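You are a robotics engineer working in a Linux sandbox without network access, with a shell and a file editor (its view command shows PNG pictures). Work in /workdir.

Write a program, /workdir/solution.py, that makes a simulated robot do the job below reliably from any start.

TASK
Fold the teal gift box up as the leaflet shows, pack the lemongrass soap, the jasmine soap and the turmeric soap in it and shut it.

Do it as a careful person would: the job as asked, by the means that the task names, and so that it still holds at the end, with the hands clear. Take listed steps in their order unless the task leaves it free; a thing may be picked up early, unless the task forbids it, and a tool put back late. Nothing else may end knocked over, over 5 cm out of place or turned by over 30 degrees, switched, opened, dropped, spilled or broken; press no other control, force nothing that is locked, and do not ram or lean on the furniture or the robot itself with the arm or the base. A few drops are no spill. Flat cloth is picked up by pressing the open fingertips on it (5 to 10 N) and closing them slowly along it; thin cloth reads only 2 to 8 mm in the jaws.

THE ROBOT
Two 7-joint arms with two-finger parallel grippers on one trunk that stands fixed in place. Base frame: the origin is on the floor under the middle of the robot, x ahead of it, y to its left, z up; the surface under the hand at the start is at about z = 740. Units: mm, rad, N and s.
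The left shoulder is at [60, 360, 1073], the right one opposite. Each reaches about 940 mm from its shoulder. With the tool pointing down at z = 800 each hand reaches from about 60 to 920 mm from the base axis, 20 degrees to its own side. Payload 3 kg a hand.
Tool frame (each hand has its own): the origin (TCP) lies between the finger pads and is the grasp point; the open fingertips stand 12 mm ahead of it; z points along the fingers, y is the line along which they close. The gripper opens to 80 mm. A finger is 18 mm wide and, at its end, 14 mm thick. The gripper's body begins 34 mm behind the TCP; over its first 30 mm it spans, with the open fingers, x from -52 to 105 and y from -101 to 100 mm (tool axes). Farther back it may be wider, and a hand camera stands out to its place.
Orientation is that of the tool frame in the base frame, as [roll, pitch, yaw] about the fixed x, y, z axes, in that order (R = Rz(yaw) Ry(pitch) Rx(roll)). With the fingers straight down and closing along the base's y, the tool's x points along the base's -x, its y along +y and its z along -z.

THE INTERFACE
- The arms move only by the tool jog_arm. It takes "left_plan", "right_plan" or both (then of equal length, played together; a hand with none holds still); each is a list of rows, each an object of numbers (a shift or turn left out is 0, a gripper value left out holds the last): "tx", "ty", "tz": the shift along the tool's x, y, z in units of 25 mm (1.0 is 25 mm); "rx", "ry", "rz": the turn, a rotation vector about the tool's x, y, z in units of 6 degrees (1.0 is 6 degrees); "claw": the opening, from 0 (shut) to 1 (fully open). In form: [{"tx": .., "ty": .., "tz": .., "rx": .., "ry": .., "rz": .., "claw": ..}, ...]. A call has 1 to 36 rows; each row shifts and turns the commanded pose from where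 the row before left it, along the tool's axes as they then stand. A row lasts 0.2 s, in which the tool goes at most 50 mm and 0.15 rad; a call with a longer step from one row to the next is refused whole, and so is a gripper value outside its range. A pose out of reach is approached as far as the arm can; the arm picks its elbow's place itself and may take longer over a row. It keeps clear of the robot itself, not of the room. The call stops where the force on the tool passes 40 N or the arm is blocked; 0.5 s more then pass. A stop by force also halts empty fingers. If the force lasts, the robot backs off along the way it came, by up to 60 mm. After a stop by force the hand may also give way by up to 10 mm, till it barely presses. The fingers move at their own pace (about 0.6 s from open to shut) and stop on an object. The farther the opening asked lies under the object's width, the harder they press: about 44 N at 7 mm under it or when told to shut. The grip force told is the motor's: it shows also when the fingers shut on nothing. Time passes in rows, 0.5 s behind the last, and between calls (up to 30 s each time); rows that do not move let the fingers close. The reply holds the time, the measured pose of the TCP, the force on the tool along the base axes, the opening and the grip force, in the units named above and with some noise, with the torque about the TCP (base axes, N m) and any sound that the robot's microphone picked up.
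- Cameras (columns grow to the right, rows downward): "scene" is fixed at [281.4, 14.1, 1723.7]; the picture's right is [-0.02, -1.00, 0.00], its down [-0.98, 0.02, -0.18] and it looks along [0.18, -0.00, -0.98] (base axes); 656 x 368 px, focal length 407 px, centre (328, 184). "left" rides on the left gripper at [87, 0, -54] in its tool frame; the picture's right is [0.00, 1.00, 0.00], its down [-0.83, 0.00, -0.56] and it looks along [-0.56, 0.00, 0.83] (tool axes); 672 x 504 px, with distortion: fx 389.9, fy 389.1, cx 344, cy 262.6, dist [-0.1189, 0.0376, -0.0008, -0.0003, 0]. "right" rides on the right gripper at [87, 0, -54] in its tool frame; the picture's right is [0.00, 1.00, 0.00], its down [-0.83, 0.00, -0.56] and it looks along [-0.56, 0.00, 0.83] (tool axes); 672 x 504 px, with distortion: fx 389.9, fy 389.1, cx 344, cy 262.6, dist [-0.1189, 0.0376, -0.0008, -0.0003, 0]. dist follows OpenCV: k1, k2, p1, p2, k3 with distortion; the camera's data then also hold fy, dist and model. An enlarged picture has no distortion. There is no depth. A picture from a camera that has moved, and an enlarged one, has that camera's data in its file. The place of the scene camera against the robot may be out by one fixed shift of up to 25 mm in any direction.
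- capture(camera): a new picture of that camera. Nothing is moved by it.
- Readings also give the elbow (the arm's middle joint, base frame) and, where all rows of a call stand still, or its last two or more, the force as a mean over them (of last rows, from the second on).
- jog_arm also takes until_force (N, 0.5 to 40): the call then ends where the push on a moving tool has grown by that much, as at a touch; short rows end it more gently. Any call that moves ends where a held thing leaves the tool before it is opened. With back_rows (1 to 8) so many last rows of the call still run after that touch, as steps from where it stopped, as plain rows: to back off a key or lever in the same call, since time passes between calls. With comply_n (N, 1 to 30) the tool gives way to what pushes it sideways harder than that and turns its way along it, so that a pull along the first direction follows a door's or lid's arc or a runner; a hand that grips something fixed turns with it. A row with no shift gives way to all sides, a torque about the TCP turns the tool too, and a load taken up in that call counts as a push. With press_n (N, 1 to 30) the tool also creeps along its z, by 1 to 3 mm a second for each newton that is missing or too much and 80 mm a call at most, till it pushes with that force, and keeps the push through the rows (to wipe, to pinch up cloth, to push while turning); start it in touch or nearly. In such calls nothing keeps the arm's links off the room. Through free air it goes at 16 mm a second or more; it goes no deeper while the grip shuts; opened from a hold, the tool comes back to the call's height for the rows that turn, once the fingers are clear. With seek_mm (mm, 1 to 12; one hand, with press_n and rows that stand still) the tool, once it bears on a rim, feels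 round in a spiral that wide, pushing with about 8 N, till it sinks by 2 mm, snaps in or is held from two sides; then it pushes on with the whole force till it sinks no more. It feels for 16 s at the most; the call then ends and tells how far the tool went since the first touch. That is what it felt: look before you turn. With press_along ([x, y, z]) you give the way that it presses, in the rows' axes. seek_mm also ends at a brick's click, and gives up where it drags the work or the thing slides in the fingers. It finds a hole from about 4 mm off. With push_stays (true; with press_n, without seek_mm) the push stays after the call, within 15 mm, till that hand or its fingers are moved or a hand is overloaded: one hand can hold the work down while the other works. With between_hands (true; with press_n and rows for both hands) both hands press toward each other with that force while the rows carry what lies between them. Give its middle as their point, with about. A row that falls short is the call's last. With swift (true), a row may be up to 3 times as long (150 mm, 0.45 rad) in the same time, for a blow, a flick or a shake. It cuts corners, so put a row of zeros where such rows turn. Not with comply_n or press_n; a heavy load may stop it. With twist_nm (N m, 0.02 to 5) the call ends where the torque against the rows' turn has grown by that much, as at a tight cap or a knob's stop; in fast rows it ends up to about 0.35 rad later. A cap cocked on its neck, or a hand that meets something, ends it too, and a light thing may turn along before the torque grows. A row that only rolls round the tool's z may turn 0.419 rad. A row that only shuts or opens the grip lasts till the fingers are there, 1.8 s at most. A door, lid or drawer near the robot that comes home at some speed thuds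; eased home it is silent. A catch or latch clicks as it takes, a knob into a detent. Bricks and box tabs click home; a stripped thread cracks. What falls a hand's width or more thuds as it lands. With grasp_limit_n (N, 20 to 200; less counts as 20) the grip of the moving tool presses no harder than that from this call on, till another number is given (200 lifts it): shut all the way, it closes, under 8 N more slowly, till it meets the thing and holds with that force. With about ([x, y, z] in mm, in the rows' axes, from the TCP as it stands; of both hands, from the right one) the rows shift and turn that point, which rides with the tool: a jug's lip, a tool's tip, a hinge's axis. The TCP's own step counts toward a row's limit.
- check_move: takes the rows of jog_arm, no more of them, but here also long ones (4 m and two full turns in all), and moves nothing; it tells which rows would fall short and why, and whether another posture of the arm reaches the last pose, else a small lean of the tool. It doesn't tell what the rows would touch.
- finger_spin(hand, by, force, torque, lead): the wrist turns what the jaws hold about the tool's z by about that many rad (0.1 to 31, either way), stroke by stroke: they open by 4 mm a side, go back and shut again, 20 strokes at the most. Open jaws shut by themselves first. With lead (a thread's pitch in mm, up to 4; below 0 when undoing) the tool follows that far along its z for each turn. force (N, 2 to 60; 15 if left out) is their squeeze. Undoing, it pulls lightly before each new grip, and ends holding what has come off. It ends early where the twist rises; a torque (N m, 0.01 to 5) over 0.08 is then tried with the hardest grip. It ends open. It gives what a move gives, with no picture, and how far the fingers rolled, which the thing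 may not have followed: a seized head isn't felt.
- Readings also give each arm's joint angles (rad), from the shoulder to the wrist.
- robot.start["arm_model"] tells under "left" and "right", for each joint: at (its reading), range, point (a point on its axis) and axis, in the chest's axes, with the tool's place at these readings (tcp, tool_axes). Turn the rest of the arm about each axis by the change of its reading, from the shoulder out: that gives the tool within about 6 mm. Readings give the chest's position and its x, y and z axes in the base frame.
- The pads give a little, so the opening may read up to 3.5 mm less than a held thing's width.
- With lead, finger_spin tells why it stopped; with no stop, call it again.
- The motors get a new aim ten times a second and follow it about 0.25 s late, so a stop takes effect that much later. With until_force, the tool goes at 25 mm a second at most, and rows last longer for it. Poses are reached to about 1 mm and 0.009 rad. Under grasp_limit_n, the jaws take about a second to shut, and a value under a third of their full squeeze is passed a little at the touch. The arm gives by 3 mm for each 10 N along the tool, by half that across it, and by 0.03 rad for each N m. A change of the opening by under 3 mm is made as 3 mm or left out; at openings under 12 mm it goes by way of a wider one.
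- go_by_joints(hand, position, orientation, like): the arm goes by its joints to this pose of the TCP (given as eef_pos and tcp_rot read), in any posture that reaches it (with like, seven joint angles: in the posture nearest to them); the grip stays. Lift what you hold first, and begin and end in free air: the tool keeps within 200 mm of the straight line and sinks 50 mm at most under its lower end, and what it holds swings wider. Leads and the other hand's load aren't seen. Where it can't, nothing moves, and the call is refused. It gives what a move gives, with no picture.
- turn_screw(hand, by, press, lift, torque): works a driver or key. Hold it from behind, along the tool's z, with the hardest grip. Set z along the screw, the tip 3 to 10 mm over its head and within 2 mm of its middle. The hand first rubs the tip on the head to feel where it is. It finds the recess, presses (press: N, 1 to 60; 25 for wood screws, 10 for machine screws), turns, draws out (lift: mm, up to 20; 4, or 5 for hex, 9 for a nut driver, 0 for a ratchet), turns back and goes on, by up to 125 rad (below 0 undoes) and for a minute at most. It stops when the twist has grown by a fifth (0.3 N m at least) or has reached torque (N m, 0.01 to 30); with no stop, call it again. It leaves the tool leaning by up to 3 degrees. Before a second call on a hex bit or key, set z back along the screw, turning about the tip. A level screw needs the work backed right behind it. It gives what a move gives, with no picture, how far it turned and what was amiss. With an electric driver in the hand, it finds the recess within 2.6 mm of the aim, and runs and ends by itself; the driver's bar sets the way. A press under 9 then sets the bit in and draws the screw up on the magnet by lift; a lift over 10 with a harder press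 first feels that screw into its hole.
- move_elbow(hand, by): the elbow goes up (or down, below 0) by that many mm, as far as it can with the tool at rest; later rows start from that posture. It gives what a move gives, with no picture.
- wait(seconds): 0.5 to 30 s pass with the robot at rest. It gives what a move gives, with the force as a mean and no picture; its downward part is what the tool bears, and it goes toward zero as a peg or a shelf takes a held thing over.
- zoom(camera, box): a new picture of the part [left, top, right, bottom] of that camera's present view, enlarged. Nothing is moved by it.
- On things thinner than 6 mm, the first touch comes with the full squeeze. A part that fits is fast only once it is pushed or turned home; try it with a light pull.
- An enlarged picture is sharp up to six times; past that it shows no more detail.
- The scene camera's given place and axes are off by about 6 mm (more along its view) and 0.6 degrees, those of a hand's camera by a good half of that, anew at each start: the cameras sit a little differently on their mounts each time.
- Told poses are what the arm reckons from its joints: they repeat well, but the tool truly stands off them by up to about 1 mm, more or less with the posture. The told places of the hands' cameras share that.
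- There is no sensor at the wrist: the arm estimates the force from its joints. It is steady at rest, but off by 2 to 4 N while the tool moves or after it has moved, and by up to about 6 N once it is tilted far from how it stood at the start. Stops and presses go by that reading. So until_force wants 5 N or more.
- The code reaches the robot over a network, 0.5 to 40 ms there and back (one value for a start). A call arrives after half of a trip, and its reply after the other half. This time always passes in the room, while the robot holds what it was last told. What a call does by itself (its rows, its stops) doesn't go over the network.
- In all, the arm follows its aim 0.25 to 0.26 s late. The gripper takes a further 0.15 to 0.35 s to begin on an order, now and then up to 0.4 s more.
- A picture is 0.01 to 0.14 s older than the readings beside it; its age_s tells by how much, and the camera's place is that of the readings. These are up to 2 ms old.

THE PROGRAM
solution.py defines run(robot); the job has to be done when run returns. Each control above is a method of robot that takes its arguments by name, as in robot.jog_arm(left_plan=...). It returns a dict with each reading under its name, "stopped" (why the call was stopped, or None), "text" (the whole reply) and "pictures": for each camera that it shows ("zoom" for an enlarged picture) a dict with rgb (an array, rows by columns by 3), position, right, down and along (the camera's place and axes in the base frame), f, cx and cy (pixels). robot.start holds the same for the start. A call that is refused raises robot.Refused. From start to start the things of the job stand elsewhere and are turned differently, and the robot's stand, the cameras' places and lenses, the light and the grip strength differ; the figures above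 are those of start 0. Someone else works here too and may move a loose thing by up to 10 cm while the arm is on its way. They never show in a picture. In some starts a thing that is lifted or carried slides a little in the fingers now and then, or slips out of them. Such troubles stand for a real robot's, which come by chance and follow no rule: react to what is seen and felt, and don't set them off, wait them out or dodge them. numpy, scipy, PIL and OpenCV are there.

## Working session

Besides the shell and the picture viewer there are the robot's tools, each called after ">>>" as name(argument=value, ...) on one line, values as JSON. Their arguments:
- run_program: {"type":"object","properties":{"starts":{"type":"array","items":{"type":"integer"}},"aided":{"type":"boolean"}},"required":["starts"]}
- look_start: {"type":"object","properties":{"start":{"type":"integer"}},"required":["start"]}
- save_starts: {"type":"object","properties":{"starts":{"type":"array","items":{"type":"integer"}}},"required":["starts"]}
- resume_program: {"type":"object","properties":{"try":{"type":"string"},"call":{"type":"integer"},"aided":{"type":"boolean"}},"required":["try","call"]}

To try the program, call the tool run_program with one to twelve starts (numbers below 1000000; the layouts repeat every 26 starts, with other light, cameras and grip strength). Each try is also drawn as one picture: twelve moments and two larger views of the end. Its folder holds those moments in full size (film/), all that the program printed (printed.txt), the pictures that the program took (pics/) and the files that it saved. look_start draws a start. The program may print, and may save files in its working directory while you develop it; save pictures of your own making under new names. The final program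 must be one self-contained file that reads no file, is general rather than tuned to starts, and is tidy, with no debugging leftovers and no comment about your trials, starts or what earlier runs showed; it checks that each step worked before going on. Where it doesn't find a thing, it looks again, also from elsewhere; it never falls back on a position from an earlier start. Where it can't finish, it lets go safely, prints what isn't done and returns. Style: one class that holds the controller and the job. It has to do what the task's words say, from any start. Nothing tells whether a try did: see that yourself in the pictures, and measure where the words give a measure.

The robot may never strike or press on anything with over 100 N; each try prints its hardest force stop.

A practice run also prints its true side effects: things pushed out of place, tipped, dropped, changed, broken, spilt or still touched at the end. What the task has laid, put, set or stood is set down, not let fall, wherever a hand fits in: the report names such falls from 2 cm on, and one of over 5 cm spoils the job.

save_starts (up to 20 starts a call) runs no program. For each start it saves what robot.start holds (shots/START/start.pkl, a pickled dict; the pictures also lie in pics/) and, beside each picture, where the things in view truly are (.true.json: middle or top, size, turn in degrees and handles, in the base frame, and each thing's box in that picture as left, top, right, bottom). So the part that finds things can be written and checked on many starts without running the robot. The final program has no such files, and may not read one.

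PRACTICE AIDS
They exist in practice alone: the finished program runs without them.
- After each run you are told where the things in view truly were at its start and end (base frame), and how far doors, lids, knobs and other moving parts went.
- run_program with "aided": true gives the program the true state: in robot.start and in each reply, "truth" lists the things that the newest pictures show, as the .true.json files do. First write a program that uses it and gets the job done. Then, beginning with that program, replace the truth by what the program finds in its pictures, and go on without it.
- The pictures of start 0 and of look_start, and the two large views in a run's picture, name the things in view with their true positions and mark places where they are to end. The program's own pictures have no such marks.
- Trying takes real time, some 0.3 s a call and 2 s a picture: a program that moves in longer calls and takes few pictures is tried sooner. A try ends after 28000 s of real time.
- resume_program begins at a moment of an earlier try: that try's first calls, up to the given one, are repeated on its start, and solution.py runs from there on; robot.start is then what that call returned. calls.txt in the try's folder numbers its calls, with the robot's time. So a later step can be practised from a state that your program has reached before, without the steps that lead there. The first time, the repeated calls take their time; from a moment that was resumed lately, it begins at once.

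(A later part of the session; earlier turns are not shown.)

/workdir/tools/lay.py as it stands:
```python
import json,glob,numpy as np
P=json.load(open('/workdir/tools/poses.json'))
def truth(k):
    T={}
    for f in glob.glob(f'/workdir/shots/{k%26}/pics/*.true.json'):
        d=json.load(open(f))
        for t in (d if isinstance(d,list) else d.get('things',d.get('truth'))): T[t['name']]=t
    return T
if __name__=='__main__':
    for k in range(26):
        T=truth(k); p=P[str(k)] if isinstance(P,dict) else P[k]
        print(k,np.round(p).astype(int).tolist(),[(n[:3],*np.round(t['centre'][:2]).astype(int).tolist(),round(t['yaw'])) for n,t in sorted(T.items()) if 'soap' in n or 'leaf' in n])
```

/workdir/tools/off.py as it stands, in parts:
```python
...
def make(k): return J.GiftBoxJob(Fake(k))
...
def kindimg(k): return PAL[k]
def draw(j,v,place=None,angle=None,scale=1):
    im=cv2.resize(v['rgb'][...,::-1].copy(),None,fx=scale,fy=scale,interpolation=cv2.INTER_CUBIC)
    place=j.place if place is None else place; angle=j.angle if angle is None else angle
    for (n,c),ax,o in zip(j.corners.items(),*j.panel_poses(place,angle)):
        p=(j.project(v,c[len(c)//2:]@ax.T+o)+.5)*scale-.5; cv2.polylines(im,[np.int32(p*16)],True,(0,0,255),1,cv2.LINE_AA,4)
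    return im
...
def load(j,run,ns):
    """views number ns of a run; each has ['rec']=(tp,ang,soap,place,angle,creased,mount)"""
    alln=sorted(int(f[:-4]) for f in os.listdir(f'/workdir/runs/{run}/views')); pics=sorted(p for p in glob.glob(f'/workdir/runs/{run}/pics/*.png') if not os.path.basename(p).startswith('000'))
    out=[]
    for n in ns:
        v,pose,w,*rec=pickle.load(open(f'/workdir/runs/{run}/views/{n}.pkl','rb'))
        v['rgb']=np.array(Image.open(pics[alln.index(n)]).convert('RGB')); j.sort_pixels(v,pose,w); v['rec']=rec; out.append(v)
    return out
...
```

```bash
cd /workdir && sed -n 800,1250p src/job.py
```

```text
        return np.array([*placed(goal, (-MIDDLE, 0)), goal[2]])

    def in_the_way(self, point, margin=0):
        """Whether a soap here would be near the leaflet, under the working hands or on the box's way."""
        if abs(point[1]) < 220 + margin or point[0] > self.room(point[1], 110) - 140 - margin:
            return True
        outline = cv2.convexHull(np.float32(np.vstack(self.box_shapes(BASE))[:, :2]))
        place = self.next_place(self.place, 15, 5)
        while place is not None:
            if cv2.pointPolygonTest(outline, within(place, point).tolist(), True) > -55 - margin:
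                return True
            place = self.next_place(place, 15, 5)
        return False

    def slide_box(self, goal):
        """Slide the box to a place under the fingertips of both hands, which go a little farther as they creep."""
        u, apart = (0, 62) if self.creased else (MIDDLE, 85)

        def at(hand, share, z):
            start, end = placed(self.place, (u, 0)), placed(goal, (u, 0))
            frame = (*(start + share * (end - start)), (share - 0.55) * (goal[2] - self.place[2]))
            return self.to(0, SIDE[hand] * apart, z, SIDE[hand] * 90, (5, SIDE[hand] * 8), pace=6, claw=12, frame=frame)

        for hand in SIDE:
            self.set_elbow(hand, SIDE[hand] * max(SIDE[hand] * at(hand, share, 0)["pose"][1] for share in (0, 1)))
        self.move({hand: [{**at(hand, 0, 170), "pace": 35, "claw": 80}] for hand in SIDE})
        self.confirm()
        self.move({hand: [{**at(hand, 0, 50), "pace": 25}] for hand in SIDE})
        for hand in SIDE:
            self.land(hand, at(hand, 0, BOARD + 2.5), 16)
        self.move({hand: [*(at(hand, share, self.aim[hand][2]) for share in np.linspace(0.1, 1.15, 8)), STILL] for hand in SIDE})
        self.move({hand: self.ascent(hand, 90) for hand in SIDE})

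    def drag_box(self, goal):
        """Draw the box to a place by its front wall."""
        hand = "left" if self.place[1] > 20 else "right"

        def at(z, pace=35, frame=None):
            return self.to(-57.5, 0, z, SIDE[hand] * 90, pace=pace, frame=frame)

        self.approach(hand, {**at(90), "claw": 26}, height=170)
        self.confirm()
        self.go(hand, at(55), at(28, 6), {"claw": 0}, STILL)
        self.go(hand, at(28, 10, goal), STILL, {"claw": 26}, at(90, 15, goal))

    def arrange(self):
        """Clear the soaps out of the way and bring the box to its station."""
        for _ in range(16):
            for name in self.loose():
                if self.in_the_way(self.soaps[name][:2]):
                    self.park(name)
            goal = self.next_place(self.place, 130, 60)
            if goal is None:
                return
            (self.drag_box if self.locked() else self.slide_box)(goal)
            self.place = goal
            views = self.overview(outs=(200,))
            if not self.measure(views):
                self.survey()
        raise RuntimeError("the box does not follow the hand")

    def settle(self, states=(), upset=False):
        """See to it that the box is at its station with room round it, and tell in which of these states it is."""
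        for _ in range(6):
            try:
                if upset:
                    self.survey(states)
                    self.arrange()
                self.stand_by()
                views = [self.look(hand) for hand in SIDE]
                if self.measure(views, states) and not self.cluttered(views) and not self.strayed():
                    return views
            except self.troubles as trouble:
                print("While arranging things:", trouble)
                self.let_go()
            upset = True
        raise RuntimeError("the box cannot be brought to where it is worked on")

    def strayed(self):
        return abs(self.place[0] - self.station()) > 16 or abs(self.place[1]) > 35 or abs(self.place[2]) > 8

    # ------------------------------------------------------------------ folding

    def hold(self, hand, u, v, opening, force=22):
        """Pin the box down with the fingertips of one hand."""
        def step(z):
            return self.to(u, v, z, SIDE[hand] * 90, (0, SIDE[hand] * 8), claw=opening)

        self.approach(hand, step(75))
        self.confirm()
        self.land(hand, step(BOARD + 1.1), force)

    def lift_edge(self, hand, step, width, angles, sag=0.0):
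        """Press a finger's back against the edge of a flat panel and turn the panel up by friction.

        step(out, z) puts the finger's back so far out from the crease.  Gives the table's height and
        how much farther out than expected the edge was felt.
        """
        outward = unit((step(1, 0)["pose"] - step(0, 0)["pose"])[:2])

        def leaning(out, z, pace=6):
            """The hand leans a little, for two fingertips that rub on the table together chatter."""
            return {"pose": step(out, z + 0.7)["pose"] - (0, 0, 0, 0, *(3 * outward)), "pace": pace, "claw": 0}

        self.approach(hand, leaning(width + 6, 10), height=75)
        table = self.land(hand, leaning(width + 6, 0), 0) - 0.7
        if not angles:
            return table, 0
        self.go(hand, leaning(width - 3.5, table - 0.8, 2), STILL)
        give = (self.aim[hand] - self.pose(hand))[:3]
        shift = -3.5 - give[:2] @ outward
        path = []
        for angle in angles:
            (cos, sin), radius, preload = ray(angle), width - sag * angle, 1 - angle / 120
            path.append(leaning(shift + radius * cos + 1.5 * sin + min(give[:2] @ outward, -2.5) * preload,
                                table + radius * sin + 1.5 * (1 - cos) + give[2] * preload - angle / 15))
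        self.go(hand, *path, STILL)
        return table, shift

    def fold_up(self, hand, name, hinge, azimuth, grab, seconds):
        """Turn a panel up at a point of its crease, get a finger behind it and bend it over, grab mm from the crease."""
        outward = -self.faces[name][0][0, :2]
        width = ((self.corners[name][:, :2] - hinge) @ outward).max()
        final, shift = self.bend[name.split()[-1]], 0

        def step(out, z, pace=6):
            return self.to(*(hinge + outward * (out + shift + FINGER)), z, azimuth, pace=pace)

        def behind(angle):
            cos, sin = ray(angle)
            if angle <= 90:
                return step(width * cos + 1.5 * sin - 2.5 * cos ** 2,
                            max(table + 1.5, 1.5 * (1 - cos) + width * (sin - 1) + grab))
            return step(grab * cos + 1.5 * sin, 1.5 * (1 - cos) + grab * sin)

        table, shift = self.lift_edge(hand, step, width, range(4, 41, 4) if self.angle[name] < 10 else ())
        self.go(hand, step(width + 5, max(table + 2, self.pose(hand)[2] - 4)), step(width + 5, table + 1.5), STILL)
        self.go(hand, *map(behind, np.arange(15, final, 6)), behind(final), STILL, STILL)
        self.pause(seconds)
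        self.go(hand, *map(behind, np.arange(final, 90, -12)), step(max(16, width * ray(final / 2)[0]), grab + 2, 8), step(24, 60, 15))

    def fold_side(self, hand):
        sign = SIDE[hand]
        self.hold(OTHER[hand], 28, -sign * 50, 80)
        self.fold_up(hand, f"{hand} side", np.array([-22, sign * 96.5]), sign * 180, 27, 8)
        self.angle.update({f"{hand} front ear": -12, f"{hand} back ear": -12})

    def fold_ear(self, hand, end):
        """Pinch an ear and swing it round its crease into the box."""
        sign, way, final = SIDE[hand], 1 if end == "back" else -1, self.bend["ear"]

        def at(angle, z=21, pace=8, claw=None):
            u, v = (58.2, 96.5) + 40 * ray(-angle)
            return self.to(way * u, sign * v, z, sign * (90 + way * (90 - angle)), pace=pace, claw=claw)

        first = max(0, self.angle[f"{hand} {end} ear"])
        self.hold(OTHER[hand], 0, -sign * 64, 50, 18)
        self.approach(hand, at(first, claw=36), height=80)
        self.go(hand, {"claw": 0}, STILL, *map(at, np.arange(first + 7.5, final, 7.5)), at(final), STILL, STILL)
        self.pause(6)
        self.go(hand, *map(at, np.arange(final - 7.5, 87, -7.5)), at(87), {"claw": 30}, at(87, 60, 12))

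    def fold_front(self):
        """Raise the front wall, roll it over the ears and push its tabs home."""
        hand, opening = "right", 30

        def at(u, z, pace=6, claw=None):
            return self.to(u, -58, z, -90, pace=pace, claw=claw)

        def step(out, z, pace=6, gap=0):
            return at(-61.5 - out - FINGER - gap / 2, z, pace, gap)

        def behind(angle, radius, lower, gap):
            cos, sin = ray(angle)
            return step(radius * cos + 1.5 * sin, table + max(0.3, 1.5 * (1 - cos) + radius * sin - lower), gap=gap)

        def rolled(wall, curl):
            out, z = 39 * ray(wall) + 7 * ray(wall + 0.58 * curl) + 23.5 * ray(wall + curl) + 1.5 * ray(wall + curl - 90)
            return step(out, z + 1.5, gap=opening)

        self.hold("left", 100, 28, 80, 26)
        flat = int(self.angle["front wall"] < 10)
        table, _ = self.lift_edge(hand, step, 85.5, [*range(2, 20, 2), *range(20, 57, 3)] * flat, sag=1 / 15)
        self.go(hand, *[behind(angle, min(92, 79 + 0.7 * (56 - angle)), 6, 0) for angle in range(52, 9, -6)] * flat,
                step(92.5, table + 7, gap=opening), STILL, STILL)
        self.go(hand, *(behind(angle, 82.5 - angle / 15, 11, opening) for angle in range(16, 69, 4)), STILL)
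        self.go(hand, *(rolled(*curl) for curl in ((62, 25), (70, 28), (77, 33), (83, 42), (86, 55), (86, 66), (86, 76))), STILL)
        self.go(hand, rolled(86, 90), at(-54.5, 40, 3), at(-51.5, 28, 3), at(-49.5, 15, 3), at(-49, 6, 2), STILL, until_force=25)
        self.push_tabs_home()

    def push_tabs_home(self):
        """Squeeze the inner wall upright with both hands, for its tabs drag on the floor, then press on its top."""
        def at(hand, u, z, pace, claw=None):
            return self.to(u, SIDE[hand] * 58, z, SIDE[hand] * 90, (0, 5 * (hand == "left")), pace=pace, claw=claw)

        self.rise("left", 70)
        self.go("left", at("left", 90, 70, 20, claw=40), at("left", -49.5, 70, 25), STILL, at("left", -49.5, 9, 6))
        self.clicks = 0
        for gap in (24, 18, 13, 0, 0):
            self.move({hand: [at(hand, -63 + max(gap, 10) / 2, 8.5, 2, gap), *[STILL] * 4] for hand in SIDE}, may_stop=True)
        self.go("left", {"claw": 22}, STILL, at("left", -58, 54, 8), at("left", -52, 54, 8, claw=0), STILL, at("left", -52, 46, 2))
        for left, right in ((38, 6), (35, 3), (32, 0), (31, -4)):
            steps = {"left": [at("left", -52, left, 1), STILL, STILL], "right": [at("right", -58, right, 1), STILL, STILL]}
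            if self.move(steps, may_stop=True) or self.clicks >= 2:
                break
        self.go("right", at("right", -58, 7, 3), {"claw": 22 if self.clicks else 70}, STILL, at("right", -58, 90, 8))
        if self.clicks:
            self.go("left", at("left", -52, 31.5, 1), STILL, STILL, may_stop=True)
        self.rise("left", 90, pace=8)
        self.angle.update({f"{side} front ear": 90 for side in SIDE})
        self.angle.update(FRONT_STATES[-1 if self.clicks else -2])

    def fold_wing(self, hand):
        sign = SIDE[hand]
        self.hold(OTHER[hand], 128, -sign * 56, 60)
        self.fold_up(hand, f"{hand} wing", np.array([168, sign * 92]), sign * 180, 21, 8)

    def fold_flap(self):
        """Crease the flap only lightly: its spring against the front wall is what keeps the lid shut."""
        self.hold("left", 125, 50, 80, 26)
        self.fold_up("right", "flap", np.array([213.5, -26]), -90, 21, 2)

    def fold_back(self):
        """Take the lid by its right wing and stand it up together with the back wall."""
        def at(angle, out=13, pace=8):
            u, z = (61.5, BOARD / 2) + 88.5 * ray(angle) + out * ray(angle + 90)
            return self.to(u, -91.5, z, 0, (25 - angle, 0), pace=pace)

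        first, final = self.angle["back wall"], self.bend["wall"]
        self.hold("left", -72, 55, 80)
        self.approach("right", {**at(first, 70), "claw": 30}, height=150)
        self.go("right", at(first, 50), at(first), {"claw": 0}, STILL)
        self.go("right", *map(at, np.arange(first + 5, final, 5)), at(final), STILL)
        self.pause(20)
        self.go("right", *map(at, range(85, 54, -5)), {"claw": 24}, STILL, at(55, 45))

    def crease(self, name, fold, *args):
        """Fold a panel, further each time, till it keeps its angle."""
        kind = name.split()[-1]
        wanted, slack, _, most = CREASES[kind]
        for _ in range(5):
            folded = self.attempt(fold, *args)
            if folded:
                self.angle[name] = wanted
            self.settle([{name: angle} for angle in range(0, 126, 3)], upset=not folded)
            if self.angle[name] >= wanted - slack:
                return
            if folded and self.angle[name] > wanted / 2:
                self.bend[kind] = min(most, self.bend[kind] + (wanted - self.angle[name]) / KEPT)
        raise RuntimeError(f"the {name} does not stay folded")

    def lock_front(self):
        for _ in range(4):
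            self.settle(FRONT_STATES, upset=not self.attempt(self.fold_front))
            if self.locked():
                return
        raise RuntimeError("the front wall's tabs do not catch")

    def locked(self):
        return self.angle["front wall"] > 80 and self.angle["wall top"] + self.angle["inner wall"] > 160

    # ------------------------------------------------------------------ packing and shutting

    def place_soap(self, name):
        self.stand_by(out=210)
        hand = self.grasp(name, (SOAP_LENGTH,), 13)
        sign, v = SIDE[hand], SOAPS[name][1]

        def at(v, z, pace=25):
            return self.to(SOAP_U, v, z, sign * 90, pace=pace)

        here = {"pose": self.aim[hand]}
        if self.in_tray(here["pose"][:2]):
            self.carry(hand, self.shifted(here, (0, 0, 46), pace=8))
        else:
            self.carry(hand, self.shifted(here, (0, 0, 32), pace=10), at(sign * 200, 45), at(sign * 170, 61))
            self.confirm()
        self.carry(hand, at(v, 61))
        self.put(hand, at(v, BOARD + 13), 73)
        self.soaps[name] = np.array([*placed(self.place, (SOAP_U, v)), self.place[2]])

    def pack(self, name):
        """Lay a soap at its place in the box."""
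        for _ in range(6):
            views = self.settle(upset=not self.attempt(self.place_soap, name))
            if not self.find_soap(views, name, self.soaps[name][:2]):
                self.survey()
            u, v = within(self.place, self.soaps[name][:2]) - (SOAP_U, SOAPS[name][1])
            if abs(u) < 10 and abs(v) < 6 and abs(wrap(self.soaps[name][2] - self.place[2], 180)) < 8:
                self.packed.append(name)
                return
        raise RuntimeError(f"the {name} soap does not get into the box")

    def close_lid(self):
        """Swing the lid over with the right hand while the left one stops the box and then tucks the flap in."""
        def tilted(point, roll, out, pace=8):
            u, z = point + out * ray(-roll)
            return self.to(u, -22, z, -90, (roll, 0), pace=pace, claw=80)

        def push(angle):
            wall, roll = np.interp(angle, (48, 80, 100), (48, 77, 90)), np.interp(angle, (70, 130), (10, 35))
            point = on_lid(wall, angle - wall, np.interp(angle, (60, 100, 140), (97, 90, 85)))
            if angle <= 75:
                point = on_lid(wall, angle - wall, 113) + (1.5 * ray(angle)[0], 0) - 16 * ray(90 - roll)
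            return tilted(point, roll, 40 + FINGER)

        def rock(lid, pace=3):
            """One fingertip backs the back wall; the other bears on the lid."""
            heel = np.array([63.0, 25.0])
            return tilted(heel, np.degrees(np.arccos((heel - on_lid(90, lid, 0)) @ ray(lid) / 80)) - lid, -40, pace)

        def front(u, v, z, pace=35, claw=None):
            return self.to(u, v, z, 180, (-30, 0), pace=pace, claw=claw)

        def tuck(lid, flap, radius=22, back=0, pace=3):
            u, z = on_lid(90, lid, 113, 0) + radius * ray(90 + lid + flap) + 1.5 * ray(lid + flap)
            return front(u - 7.6 - back, 22, max(z, 51.5) - 4.4, pace)

        def together(**steps):
            """Move both hands, each by as much farther as its arm has given way."""
            self.move({hand: [self.shifted(step, (self.aim[hand] - self.pose(hand))[:3] * (1, 0, 1)), STILL]
                       for hand, step in steps.items()})

        self.approach("right", self.shifted(push(40), (0, 0, 100)), height=180)
        self.approach("left", front(-95, 0, 90, claw=70))
        self.confirm()
        self.go("left", front(-85, 0, 20, 10), front(-71, 0, 12, 3))
        self.go("right", {**push(40), "pace": 15}, *map(push, range(46, 101, 6)))
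        self.go("right", *map(push, range(105, 146, 5)))
        self.go("left", front(-110, 0, 20, claw=0), front(-120, 22, 70))
        self.go("right", rock(62, 4), rock(66), STILL)
        self.go("left", tuck(66, 35, back=30, pace=35), tuck(66, 35, pace=10))
        for lid, flap, radius in ((66, 55, 22), (66, 70, 22), (66, 85, 22), (66, 100, 22), (66, 112, 22), (66, 114, 22),
                                  (69, 112, 23), (72, 109, 23), (74, 107, 21), (76, 105, 17), (78, 103, 14)):
            together(left=tuck(lid, flap, radius), right=rock(lid))
        self.go("left", front(-100, 22, 70, 10), self.to(-110, 150, 130, 110))
        for lid in (84, 87, 90, 92):
            self.go("right", rock(lid, 1), STILL)
        self.pause(6)
        self.go("right", rock(80, 2), STILL, self.shifted(rock(80), (15, 0, 40), pace=6))
        self.angle.update({"back wall": 88, "lid": 92, "flap": 88})

    def shut(self):
        for _ in range(4):
            closed = self.attempt(self.close_lid)
            self.pause(5)
            self.settle(LID_STATES, upset=not closed)
            if self.angle["back wall"] > 80 and self.angle["back wall"] + self.angle["lid"] > 174:
                return
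        raise RuntimeError("the lid does not stay shut")

    # ------------------------------------------------------------------ the job

    def attempt(self, action, *args):
        """Try an action; if it runs into trouble, let go and tell so."""
        try:
            action(*args)
        except self.troubles as trouble:
            print("Trying again:", trouble)
            self.let_go()
            return False
        return True

    def prepare(self):
        self.calibrate()
        self.settle(upset=True)

    def steps(self):
        """What is to be done: for each step its name, its method and the method's arguments."""
        def creases(fold, pattern, *cases):
            return [("fold the " + pattern.format(*case), self.crease, pattern.format(*case), fold, *case) for case in cases]

        hands = [(hand,) for hand in SIDE]
        return [("make room for the work", self.prepare),
                *creases(self.fold_side, "{} side", *hands),
                *creases(self.fold_ear, "{} {} ear", *((hand, end) for hand in SIDE for end in ("back", "front"))),
                ("lock the front wall", self.lock_front),
                *creases(self.fold_wing, "{} wing", *hands),
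                *creases(self.fold_flap, "flap", ()),
                *creases(self.fold_back, "back wall", ()),
                *((f"pack the {name} soap", self.pack, name) for name in SOAPS),
                ("shut the lid", self.shut)]

    def run(self):
        steps = self.steps()
        for index, (_, method, *args) in enumerate(steps):
            try:
                method(*args)
            except self.troubles as trouble:
                print(f"Giving up: {trouble}. Not done:", "; ".join(step[0] for step in steps[index:]))
                self.attempt(self.let_go)
                return
        print("The box is folded, packed and shut.")


def run(robot):
    GiftBoxJob(robot).run()
```

```bash
cd /workdir && cat src/t_log.py src/t_opt.py; cat tools/off.py; ls runs/064_start10 runs/064_start10/pics | head -40; sed -n 143,176p runs/064_start10/log.txt | cut -c1-250
```

```text
# ---- development logging (not part of the final program)
import pickle, sys, time, os
_SH={'right side':'RS','left side':'LS','right front ear':'RFE','left front ear':'LFE','right back ear':'RBE','left back ear':'LBE','front wall':'FW','wall top':'WT','inner wall':'IW','back wall':'BW','lid':'LID','right wing':'RW','left wing':'LW','flap':'FL'}
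_PIV={'RS':(0,-96.5),'LS':(0,96.5),'FW':(-61.5,0),'BW':(61.5,0)}
_FLAT={'WT':((-100.5,0),'FW'),'IW':((-107.5,0),'FW WT'),'LID':((100.5,0),'BW'),'FL':((213.5,0),'BW LID'),'RW':((157.3,-91.85),'BW LID'),'LW':((157.3,91.85),'BW LID'),
      'RFE':((-58.3,-116.8),'RS'),'LFE':((-58.3,116.8),'LS'),'RBE':((58.2,-116.8),'RS'),'LBE':((58.2,116.8),'LS')}
def _f(x,n=1): return '['+' '.join(f'{a:.{n}f}' for a in x)+']'
class _Log:
    def __init__(s,robot,n0=0):
        s.r=robot; s.start=robot.start; s.Refused=robot.Refused; s.n=n0; s.ang={}; s.soap={}; s.tp=None; s.box=None; s.job=None; s.f=open('log.txt','w'); s.note(robot.start); s.last={}; s.clock=0
    def w(s,t): s.f.write(t+'\n'); s.f.flush()
    def note(s,r):
        A=[];B=[]; T=r.get('truth') or []
        for t in T:
            n=t['name']
            if n=='teal gift box': s.box=t; A.append((0,0)); B.append(t['centre'][:2])
            elif 'now' in t: s.ang[_SH[n[14:].replace('lid wing','wing').replace('lid flap','flap')]]=t['now']
            elif 'soap' in n: s.soap[n.split()[0]]=t
        for t in T:
            if 'now' in t:
                k=_SH[t['name'][14:].replace('lid wing','wing').replace('lid flap','flap')]
                if k in _PIV: A.append(_PIV[k]); B.append(t['pivot'][:2])
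                elif all(abs(s.ang.get(x,90))<2 for x in _FLAT[k][1].split()): A.append(_FLAT[k][0]); B.append(t['pivot'][:2])
        if len(A)>=3:
            A=np.array(A,float);B=np.array(B,float); a=A-A.mean(0); b=B-B.mean(0)
            y=np.degrees(np.arctan2((a[:,0]*b[:,1]-a[:,1]*b[:,0]).sum(),(a*b).sum())); s.tp=np.r_[B.mean(0)-placed((0,0,y),A.mean(0)),y]
        elif s.box: s.tp=np.r_[s.box['centre'][:2],s.box['yaw']+90]
    def where(s):
        f=sys._getframe(2); o=[]
        while f and len(o)<2:
            if f.f_code.co_name not in('move','go','<listcomp>','pause','look','call','wrapped','attempt'): o.append(f'{f.f_code.co_name}:{f.f_lineno}')
            f=f.f_back
        return '<'.join(o)
    def err(s):
        j=s.job
        return '' if s.tp is None else 'err'+_f([*within(s.tp,j.place[:2]),wrap(j.place[2]-s.tp[2])])
    def __getattr__(s,name):
        def call(**kw):
            try: r=getattr(s.r,name)(**kw)
            except s.Refused as e: s.w(f'REFUSED {name} {s.where()} {e}'); s.n+=0; raise
            s.n+=1; s.note(r); j=s.job; s.clock=r.get('clock',s.clock)
            if name!='capture':
                keep=j.reading; j.reading=r; o=f"{s.n} {r['clock']:.0f}s {s.where()} "
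                for h in SIDE:
                    if h+'_plan' in kw or name!='jog_arm':
                        p=j.pose(h); o+=f"{h[0].upper()}{_f([*within(j.place,p[:2]),p[2]])}a{p[3]:.0f} F{_f(r[h+'_wrist_force'],0)} w{r[h+'_grip_width']:.0f}/{r[h+'_grasp_force']:.0f} s{j.arm_shape(h,r[h+'_joint angles'])[2]:.0f}y{abs(r[h+'_elbow'][1]):.0f} "
                j.reading=keep
                ch={k:v for k,v in s.ang.items() if abs(v-s.last.get(k,0))>1.4}; s.last.update(ch)
                o+=s.err()+(f" t{s.box['tilt']}" if s.box and s.box['tilt'] else '')+' '+' '.join(f'{k}{v:.0f}' for k,v in ch.items())
                ex=[l for l in r['text'].split('\n') if l and not l.startswith(('left','right','clock','chest','stops so'))]
                s.w(o+(' !! '+str(ex)[:260] if ex else '')+(' STOP '+r['stopped'][:110] if r['stopped'] else ''))
            return r
        return call
def _patch(name,after):
    orig=getattr(GiftBoxJob,name)
    def wrapped(self,*a,**k):
        r=orig(self,*a,**k); after(self,self.robot,r,*a,**k); return r
    setattr(GiftBoxJob,name,wrapped)
def _look(j,L,v,hand):
    v['n']=L.n; os.makedirs('views',exist_ok=True)
    pickle.dump(({k:x for k,x in v.items() if k not in('kind','teal','rgb')},j.pose(hand),j.reading[hand+'_grip_width'],L.tp,dict(L.ang),dict(L.soap),j.place,dict(j.angle),list(j.creased),j.mount),open(f'views/{L.n}.pkl','wb'))
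_patch('look',_look)
_patch('fit_box',lambda j,L,r,views,**k:L.w(f"   fit {[v['n'] for v in views]} {r} {[(int(a),int(b)) for a,b in j.agreement]} {_f(j.place)} {L.err()} "+' '.join(f"{_SH[n]}{j.angle[n]:.0f}/{L.ang.get(_SH[n],0):.0f}" for n in j.creased if abs(j.angle[n]-L.ang.get(_SH[n],-99))>2.5 or n==j.creased[-1])))
_patch('read_creases',lambda j,L,r,views,S:L.w("   read "+' '.join(f"{_SH[n]} {j.angle[n]:.0f}/{L.ang.get(_SH[n])}" for n in S[0])))
_patch('find_table',lambda j,L,r,views:L.w(f"   table edge {j.front_edge} room {j.room(0,110)} {j.room(0,240)} {j.room(0,620)}"))
def _soap(j,L,r,views,n,near=None):
    t=L.soap.get(n); p=j.soaps[n] if r else None
    L.w(f"   soap {n} {[v['n'] for v in views]} {r} "+(f"{_f(p)}" if r else '')+(f" err{_f([*(p[:2]-t['centre'][:2]),wrap(p[2]-t['yaw']+90,180)])} z{t['centre'][2]-740:.0f}" if r and t else ''))
_patch('find_soap',_soap)
_patch('cluttered',lambda j,L,r,views:r and L.w('   CLUTTERED'))
_patch('let_go',lambda j,L,r:L.w('   LET GO'))
RESUME=None; LAST=99
def run(robot):
    first=0
    if RESUME:
        st=pickle.load(open(f'/workdir/runs/{RESUME[0]}/state{RESUME[1]}.pkl','rb')); robot.start.setdefault('arm_model',st['job']['arm_model']); first=RESUME[1]
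    L=_Log(robot,st['n'] if RESUME else 0); j=GiftBoxJob(L); L.job=j
    if RESUME: j.__dict__.update({k:v for k,v in st['job'].items() if k not in('bend','locked')}); L.ang={**st['ang'],**L.ang}
    steps=j.steps()[:LAST+1]; out=[]
    def wrap_step(i,label,method):
        def go(*a):
            pickle.dump({'n':L.n,'ang':L.ang,'job':{k:v for k,v in j.__dict__.items() if k not in('robot','troubles','reading','steps','hinge','corners','faces','edge_points')}},open(f'state{i}.pkl','wb'))
            L.w(f'=== {i} {label} (call {L.n})'); method(*a)
        return go
    j.steps=lambda:[(s[0],wrap_step(i,s[0],s[1]),*s[2:]) for i,s in enumerate(steps)][first:]
    j.run(); L.w('=== end'); print(L.n,'calls',' '.join(f'{k}{v:.0f}' for k,v in L.ang.items()))
RESUME=('063_start10',7)
"""offline harness: a GiftBoxJob without robot, fed with pickled views"""
import sys,pickle,numpy as np,cv2,importlib.util,time
sys.path.insert(0,'/workdir/tools'); sys.path.insert(0,'/workdir/src')
import job as J
from lay import truth,P
class Fake:
    Refused=RuntimeError
    def __init__(s,k): s.start=pickle.load(open(f'/workdir/shots/{k%26}/start.pkl','rb'))
def make(k): return J.GiftBoxJob(Fake(k))
def views(j,recs):
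    out=[]
    for v,pose,w in recs:
        v=dict(v); j.sort_pixels(v,pose,w); out.append(v)
    return out
PAL=np.uint8([(60,110,160),(140,140,0),(255,255,255),(0,200,0),(0,128,255),(30,30,30),(128,0,128)])
def kindimg(k): return PAL[k]
def draw(j,v,place=None,angle=None,scale=1):
    im=cv2.resize(v['rgb'][...,::-1].copy(),None,fx=scale,fy=scale,interpolation=cv2.INTER_CUBIC)
    place=j.place if place is None else place; angle=j.angle if angle is None else angle
    for (n,c),ax,o in zip(j.corners.items(),*j.panel_poses(place,angle)):
        p=(j.project(v,c[len(c)//2:]@ax.T+o)+.5)*scale-.5; cv2.polylines(im,[np.int32(p*16)],True,(0,0,255),1,cv2.LINE_AA,4)
    return im
import os,glob
from PIL import Image
def load(j,run,ns):
    """views number ns of a run; each has ['rec']=(tp,ang,soap,place,angle,creased,mount)"""
    alln=sorted(int(f[:-4]) for f in os.listdir(f'/workdir/runs/{run}/views')); pics=sorted(p for p in glob.glob(f'/workdir/runs/{run}/pics/*.png') if not os.path.basename(p).startswith('000'))
    out=[]
    for n in ns:
        v,pose,w,*rec=pickle.load(open(f'/workdir/runs/{run}/views/{n}.pkl','rb'))
        v['rgb']=np.array(Image.open(pics[alln.index(n)]).convert('RGB')); j.sort_pixels(v,pose,w); v['rec']=rec; out.append(v)
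    return out
def nums(run): return sorted(int(f[:-4]) for f in os.listdir(f'/workdir/runs/{run}/views'))
def err(j,tp): return np.r_[J.within(tp,j.place[:2]),J.wrap(j.place[2]-tp[2])].round(1)
runs/064_start10:
calls.txt
film
film.png
log.txt
pics
printed.txt
solution.py
state10.pkl
state11.pkl
state12.pkl
state13.pkl
state14.pkl
state7.pkl
state8.pkl
state9.pkl
views

runs/064_start10/pics:
260_right.json
260_right.png
263_left.json
263_left.png
264_right.json
264_right.png
293_left.json
293_left.png
294_right.json
294_right.png
299_left.json
299_left.png
300_right.json
300_right.png
302_left.json
302_left.png
303_right.json
303_right.png
306_left.json
306_left.png
307_right.json
   fit [354, 355] True [(10, 17), (103, 114)] [353.4 0.3 -1.0] err[0.2 -1.5 -0.3] WT77/87 RW94/90 BW49/47
356 817s carry:737<place_soap:1077 L[2.7 54.1 60.9]a89 F[-1 0 -2] w68/21 s-39y124 err[0.2 -1.5 -0.3] 
357 821s lower:742<put:748 L[3.0 54.3 15.9]a89 F[-1 -1 -0] w68/21 s-40y98 err[0.2 -1.5 -0.3] 
358 822s put:750<place_soap:1078 L[2.9 54.3 15.9]a89 F[-1 -1 1] w73/0 s-40y98 err[0.2 -1.5 -0.3] 
359 824s rise:217<put:752 L[2.7 54.6 50.7]a89 F[-0 1 -1] w73/0 s-39y118 err[0.2 -1.5 -0.3] 
360 826s rise:217<put:753 L[3.4 54.2 131.0]a89 F[0 0 -2] w73/0 s-39y163 err[0.2 -1.6 -0.3] 
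361 827s approach:222<stand_by:282 R[30.8 -128.9 181.0]a-90 F[-1 -0 -0] w80/0 s62y574 err[0.2 -1.6 -0.3] 
362 829s approach:222<stand_by:282 L[28.5 130.7 180.9]a90 F[-2 -2 0] w80/0 s-40y185 err[0.3 -1.3 -0.4] 
363 833s set_elbow:270<stand_by:283 L[27.7 130.6 180.3]a90 F[-1 0 -0] w80/0 s49y546 R[30.8 -129.2 181.0]a-90 F[-2 -0 0] w80/0 s62y575 err[0.3 -1.3 -0.4] 
   fit [364, 365] True [(95, 117), (321, 342)] [354.2 1.5 -0.5] err[1.1 -0.1 0.1] WT77/87 RW95/90 BW48/47
   soap lemongrass [364, 365] True [358.9 55.9 -0.2] err[0.9 0.9 0.8] z15
=== 13 pack the jasmine soap (call 365)
366 834s approach:222<stand_by:282 L[28.4 210.3 180.5]a90 F[0 -1 -0] w80/0 s54y604 err[1.1 -0.1 0.1] 
367 836s approach:222<stand_by:282 R[30.4 -209.5 180.7]a-90 F[0 -0 -0] w80/0 s65y629 err[1.1 -0.1 0.1] 
368 840s set_elbow:270<grasp:716 L[28.4 210.3 180.1]a90 F[-0 -1 -2] w80/0 s0y371 R[30.3 -209.5 180.7]a-90 F[-1 -0 -0] w80/0 s65y629 err[1.1 -0.1 0.1] 
369 842s approach:222<grasp:717 L[183.0 279.9 130.3]a133 F[-1 -1 1] w80/0 s-1y335 err[1.1 -0.1 0.1] 
370 843s approach:227<grasp:717 L[182.5 279.9 100.7]a133 F[-1 -0 0] w80/0 s-1y329 err[1.1 -0.1 0.1] 
   soap jasmine [371] True [539.3 279.6 42.3] err[0.3 -0.4 0.3] z12
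372 845s grasp:728<place_soap:1065 L[182.4 279.5 38.5]a132 F[-0 0 -0] w80/0 s-1y320 err[1.1 -0.1 0.1] 
373 846s grasp:729<place_soap:1065 L[182.6 279.5 13.5]a132 F[-2 -1 1] w80/0 s-1y317 err[1.1 -0.1 0.1] 
374 848s grasp:730<place_soap:1065 L[182.6 279.5 13.5]a132 F[-2 -1 1] w68/21 s-1y317 err[1.1 -0.1 0.1] 
375 851s carry:737<place_soap:1075 L[3.6 169.5 61.9]a90 F[-2 1 -1] w68/21 s1y308 err[1.0 -0.3 0.2] 
   fit [376, 377] False [(7, 15), (111, 123)] [354.2 1.5 -0.5] err[1.0 -0.3 0.2] WT77/87 RW95/90 BW48/47
378 854s let_go:301<pack:1084 L[183.2 280.4 60.4]a132 F[-1 -1 -1] w68/22 s-1y323 err[1.1 -0.1 0.1] 
379 858s lower:742<let_go:302 L[183.2 280.3 13.6]a132 F[-0 -1 3] w68/22 s-1y319 err[1.1 -0.1 0.1] 
380 860s let_go:309<pack:1084 R[30.6 -210.1 200.1]a-90 F[-0 0 -0] w80/0 s65y630 err[1.1 -0.1 0.1] 
381 865s let_go:309<pack:1084 L[183.1 280.2 179.2]a132 F[0 -0 -1] w80/0 s-0y344 err[0.9 -0.4 0.4] 
   LET GO
382 866s stand_back:287<overview:554 L[182.5 280.2 248.8]a132 F[-1 -2 0] w80/0 s0y353 R[30.8 -209.4 249.8]a-90 F[-0 -1 -1] w80/0 s67y632 err[0.9 -0.4 0.4] 
383 871s set_elbow:270<stand_back:290 L[182.3 279.9 248.9]a132 F[-1 -2 0] w80/0 s0y353 R[30.9 -209.5 249.4]a-90 F[0 -1 -0] w80/0 s0y394 err[0.9 -0.4 0.4] 
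384 874s stand_back:291<overview:554 L[192.7 379.6 399.1]a90 F[1 -0 1] w80/0 s2y367 R[198.6 -379.3 399.5]a-90 F[-1 -0 -0] w80/0 s2y370 err[1.2 -0.5 0.5] 
387 876s stand_back:291<overview:554 L[194.6 199.3 398.9]a90 F[-0 2 -1] w80/0 s-0y335 R[196.6 -199.3 399.6]a-90 F[0 -2 -0] w80/0 s-0y336 err[1.2 -0.1 0.1] 
   fit [385, 386, 388, 389] True [(52, 71), (278, 296)] [354.8 1.4 -0.6] err[1.8 -0.2 -0.0] WT77/87 LW92/94 RW95/90 BW48/47
   soap jasmine [385, 386, 388, 389] True [540.1 280.0 42.6] err[0.1 -1.0 0.6] z12
```

```bash
cd /workdir && ls runs/064_start10/pics | grep png | tr '\n' ' ' | cut -c1-900; echo; ls runs/064_start10/views | sort -n | tr '\n' ' ' | cut -c1-700; echo; ls runs/064_start10/pics | grep -c png; ls runs/064_start10/views | wc -l; sed -n 215,262p runs/064_start10/calls.txt | cut -c1-100; sed -n 238,262p runs/064_start10/log.txt | cut -c1-420
```

```text
260_right.png 263_left.png 264_right.png 293_left.png 294_right.png 299_left.png 300_right.png 302_left.png 303_right.png 306_left.png 307_right.png 313_left.png 314_right.png 319_left.png 320_right.png 323_left.png 324_right.png 339_left.png 340_right.png 343_left.png 344_right.png 358_left.png 359_right.png 362_left.png 363_right.png 377_left.png 378_right.png 381_left.png 382_right.png 393_left.png 394_right.png 400_left.png 405_left.png 406_right.png 416_left.png 417_right.png 423_left.png 428_left.png 429_right.png 438_left.png 439_right.png 441_left.png 442_right.png 447_left.png 448_right.png 453_left.png 454_right.png 456_left.png 457_right.png 466_left.png 471_left.png 472_right.png 480_left.png 481_right.png 483_left.png 484_right.png 490_left.png 491_right.png 496_left.png 497_right.png 499_left.png 500_right.png 508_left.png 517_left.png 518_right.png 520_left.png 521_right.p

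221.pkl 222.pkl 248.pkl 249.pkl 254.pkl 255.pkl 257.pkl 258.pkl 261.pkl 262.pkl 267.pkl 268.pkl 273.pkl 274.pkl 277.pkl 278.pkl 291.pkl 292.pkl 295.pkl 296.pkl 309.pkl 310.pkl 313.pkl 314.pkl 327.pkl 328.pkl 331.pkl 332.pkl 342.pkl 343.pkl 349.pkl 354.pkl 355.pkl 364.pkl 365.pkl 371.pkl 376.pkl 377.pkl 385.pkl 386.pkl 388.pkl 389.pkl 394.pkl 395.pkl 400.pkl 401.pkl 403.pkl 404.pkl 412.pkl 417.pkl 418.pkl 426.pkl 427.pkl 429.pkl 430.pkl 435.pkl 436.pkl 441.pkl 442.pkl 444.pkl 445.pkl 453.pkl 461.pkl 462.pkl 464.pkl 465.pkl 470.pkl 471.pkl 476.pkl 477.pkl 479.pkl 480.pkl 483.pkl 484.pkl 489.pkl 490.pkl 495.pkl 496.pkl 502.pkl 507.pkl 508.pkl 517.pkl 518.pkl 524.pkl 529.pkl 530.pkl 539.pkl 540.

165
164
215 478.1 s jog_arm
216 481.2 s jog_arm
217 481.3 s capture
218 481.4 s capture
219 482.9 s jog_arm
220 484.4 s jog_arm
221 484.5 s capture
222 484.6 s capture
223 489.9 s jog_arm
224 491.9 s jog_arm
225 493.4 s jog_arm
226 496.5 s jog_arm
227 498.2 s jog_arm
228 503.4 s jog_arm
229 508.1 s jog_arm
230 512.0 s jog_arm
231 515.2 s jog_arm
232 520.3 s jog_arm
233 522.0 s jog_arm
234 526.5 s jog_arm
235 527.6 s jog_arm
236 529.3 s jog_arm
237 531.6 s jog_arm
238 533.1 s jog_arm
239 534.6 s jog_arm
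240 538.3 s jog_arm
241 540.9 s jog_arm
242 542.4 s jog_arm
243 546.3 s jog_arm
244 548.0 s jog_arm
245 550.4 s jog_arm
246 553.1 s jog_arm
247 555.8 s jog_arm
248 555.9 s capture
249 556.0 s capture
250 558.1 s jog_arm
251 562.0 s go_by_joints
252 567.3 s go_by_joints
253 569.7 s jog_arm
254 569.8 s capture
255 569.9 s capture
256 571.8 s jog_arm
257 571.8 s capture
258 571.9 s capture
259 576.2 s jog_arm
260 577.9 s jog_arm
261 578.0 s capture
262 578.0 s capture
   soap jasmine [453] True [540.8 280.9 42.2] err[-0.2 -0.1 0.2] z12
454 1015s grasp:728<place_soap:1065 L[183.1 281.1 38.2]a132 F[-0 -1 -1] w80/0 s-1y320 err[1.4 -0.0 -0.1] 
455 1016s grasp:729<place_soap:1065 L[182.5 281.5 23.9]a132 F[-1 -1 -0] w80/0 s-1y318 err[1.4 -0.0 -0.1]  !! ['stopped in row 5 (left hand): the force on the tool passed its limit at 40 N (the readings are from after the stop); the commanded pose is now the measured one'] STOP stopped in row 5 (left hand): the force on the tool passed its limit at 40 N (the readings are from after the 
456 1018s let_go:309<pack:1084 R[32.5 -209.7 199.7]a-90 F[-1 -1 -1] w80/0 s52y598 err[1.4 -0.0 -0.1] 
457 1023s let_go:309<pack:1084 L[181.5 281.4 180.1]a132 F[0 -1 -0] w80/0 s-0y344 err[1.2 -0.3 0.2] 
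   LET GO
458 1024s stand_back:287<overview:554 L[182.0 281.0 249.8]a132 F[-2 0 -1] w80/0 s0y354 R[32.4 -210.4 250.2]a-90 F[-0 -1 0] w80/0 s55y607 err[1.2 -0.3 0.2] 
459 1029s set_elbow:270<stand_back:290 L[182.0 280.9 250.1]a132 F[-1 0 -0] w80/0 s0y354 R[32.5 -210.1 250.0]a-90 F[0 -0 1] w80/0 s-0y393 err[1.2 -0.3 0.2] 
460 1031s stand_back:291<overview:554 L[190.4 379.8 400.9]a90 F[2 -2 -1] w80/0 s2y368 R[199.5 -379.7 400.5]a-90 F[-2 1 -0] w80/0 s2y370 err[1.6 -0.4 0.3] 
463 1033s stand_back:291<overview:554 L[193.0 199.7 400.2]a90 F[-0 2 1] w80/0 s-0y336 R[197.5 -199.4 400.1]a-90 F[-0 -1 0] w80/0 s-0y337 err[1.6 -0.4 0.3] 
   fit [461, 462, 464, 465] True [(42, 60), (275, 291)] [354.7 1.6 -0.6] err[1.7 -0.1 -0.0] WT77/87 LW92/94 RW95/90 BW48/47
   soap jasmine [461, 462, 464, 465] True [490.4 261.6 40.2] err[0.4 -0.4 0.2] z12
   soap turmeric [461, 462, 464, 465] True [405.3 -483.0 18.8] err[1.3 -1.0 -2.2] z12
466 1036s approach:222<stand_by:282 L[27.8 129.6 179.9]a90 F[0 2 -0] w80/0 s-2y343 err[1.5 -0.3 0.1] 
467 1040s set_elbow:270<stand_by:283 L[28.6 130.2 179.3]a90 F[-2 -1 -1] w80/0 s49y547 R[197.0 -199.6 400.1]a-90 F[-0 -0 -1] w80/0 s-0y337 err[35.6 -24.3 -8.8] BW44
468 1042s approach:222<stand_by:282 R[31.0 -129.9 179.9]a-90 F[-1 -1 1] w80/0 s-2y344 err[35.9 -24.2 -8.6] 
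469 1046s set_elbow:270<stand_by:283 L[28.4 130.1 179.4]a90 F[-2 0 -0] w80/0 s49y547 R[31.6 -130.1 180.5]a-90 F[-2 -1 0] w80/0 s49y545 err[35.9 -24.2 -8.6] 
   fit [470, 471] False [(7, 126), (45, 304)] [354.7 1.6 -0.6] err[35.9 -24.2 -8.6] WT77/87 LW92/94 RW95/90 BW48/44
   fit [470, 471] True [(205, 222), (149, 151)] [316.5 20.1 8.1] err[0.7 -0.6 0.1] WT75/87 RW96/90 BW45/44
472 1049s stand_back:287<overview:554 L[83.8 101.1 250.1]a90 F[-2 -1 -0] w80/0 s52y564 R[46.1 -157.1 249.7]a-90 F[0 -0 1] w80/0 s52y561 err[0.7 -0.6 0.1] 
473 1053s set_elbow:270<stand_back:290 L[82.9 100.5 250.3]a90 F[-1 0 -1] w80/0 s-0y379 R[46.2 -156.8 250.0]a-90 F[-1 -1 1] w80/0 s52y561 err[0.7 -0.6 0.1] 
474 1058s set_elbow:270<stand_back:290 L[83.4 100.8 250.1]a90 F[-1 -1 0] w80/0 s-0y379 R[46.7 -157.0 250.3]a-90 F[-0 -1 -0] w80/0 s-0y379 err[0.7 -0.6 0.1] 
475 1061s stand_back:291<overview:554 L[281.6 323.9 399.7]a90 F[1 1 -0] w80/0 s4y375 R[174.5 -429.4 400.0]a-90 F[-0 -1 -1] w80/0 s4y376 err[0.4 -1.0 0.1] 
478 1063s stand_back:291<overview:554 L[256.4 145.3 399.9]a90 F[0 1 0] w80/0 s0y338 R[199.7 -251.0 400.0]a-90 F[-1 -0 -1] w80/0 s0y338 err[0.4 -1.0 0.1] 
   fit [476, 477, 479, 480] True [(195, 216), (160, 175)] [318.5 20.9 7.9] err[2.4 -0.4 -0.1] WT75/87 RW95/90 BW45/44
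```

```bash
cd /workdir && python3 - <<'E'
import re
s=open('tools/off.py').read()
s=s.replace("    out=[]\n    for n in ns:\n        v,pose,w,*rec","    pics=pics[len(pics)-len(alln):]\n    out=[]\n    for n in ns:\n        v,pose,w,*rec")
open('tools/off.py','w').write(s)
E
cat > /tmp/v1.py <<'E'
import off,sys,numpy as np,cv2
run=sys.argv[1]; ns=list(map(int,sys.argv[2:]))
j=off.make(int(run.split('start')[1]))
import pickle
rows=[]
for n in ns:
    rec=pickle.load(open(f'/workdir/runs/{run}/views/{n}.pkl','rb'))[3:]
    j.mount=rec[6]; j.place=rec[3]; j.angle=rec[4]
    v=off.load(j,run,[n])[0]
    rows.append(np.vstack([off.draw(j,v),off.kindimg(v['kind'])]))
cv2.imwrite('/tmp/v.png',np.hstack(rows))
E
./py /tmp/v1.py 064_start10 539 540 546
```

```text
(no output)
```

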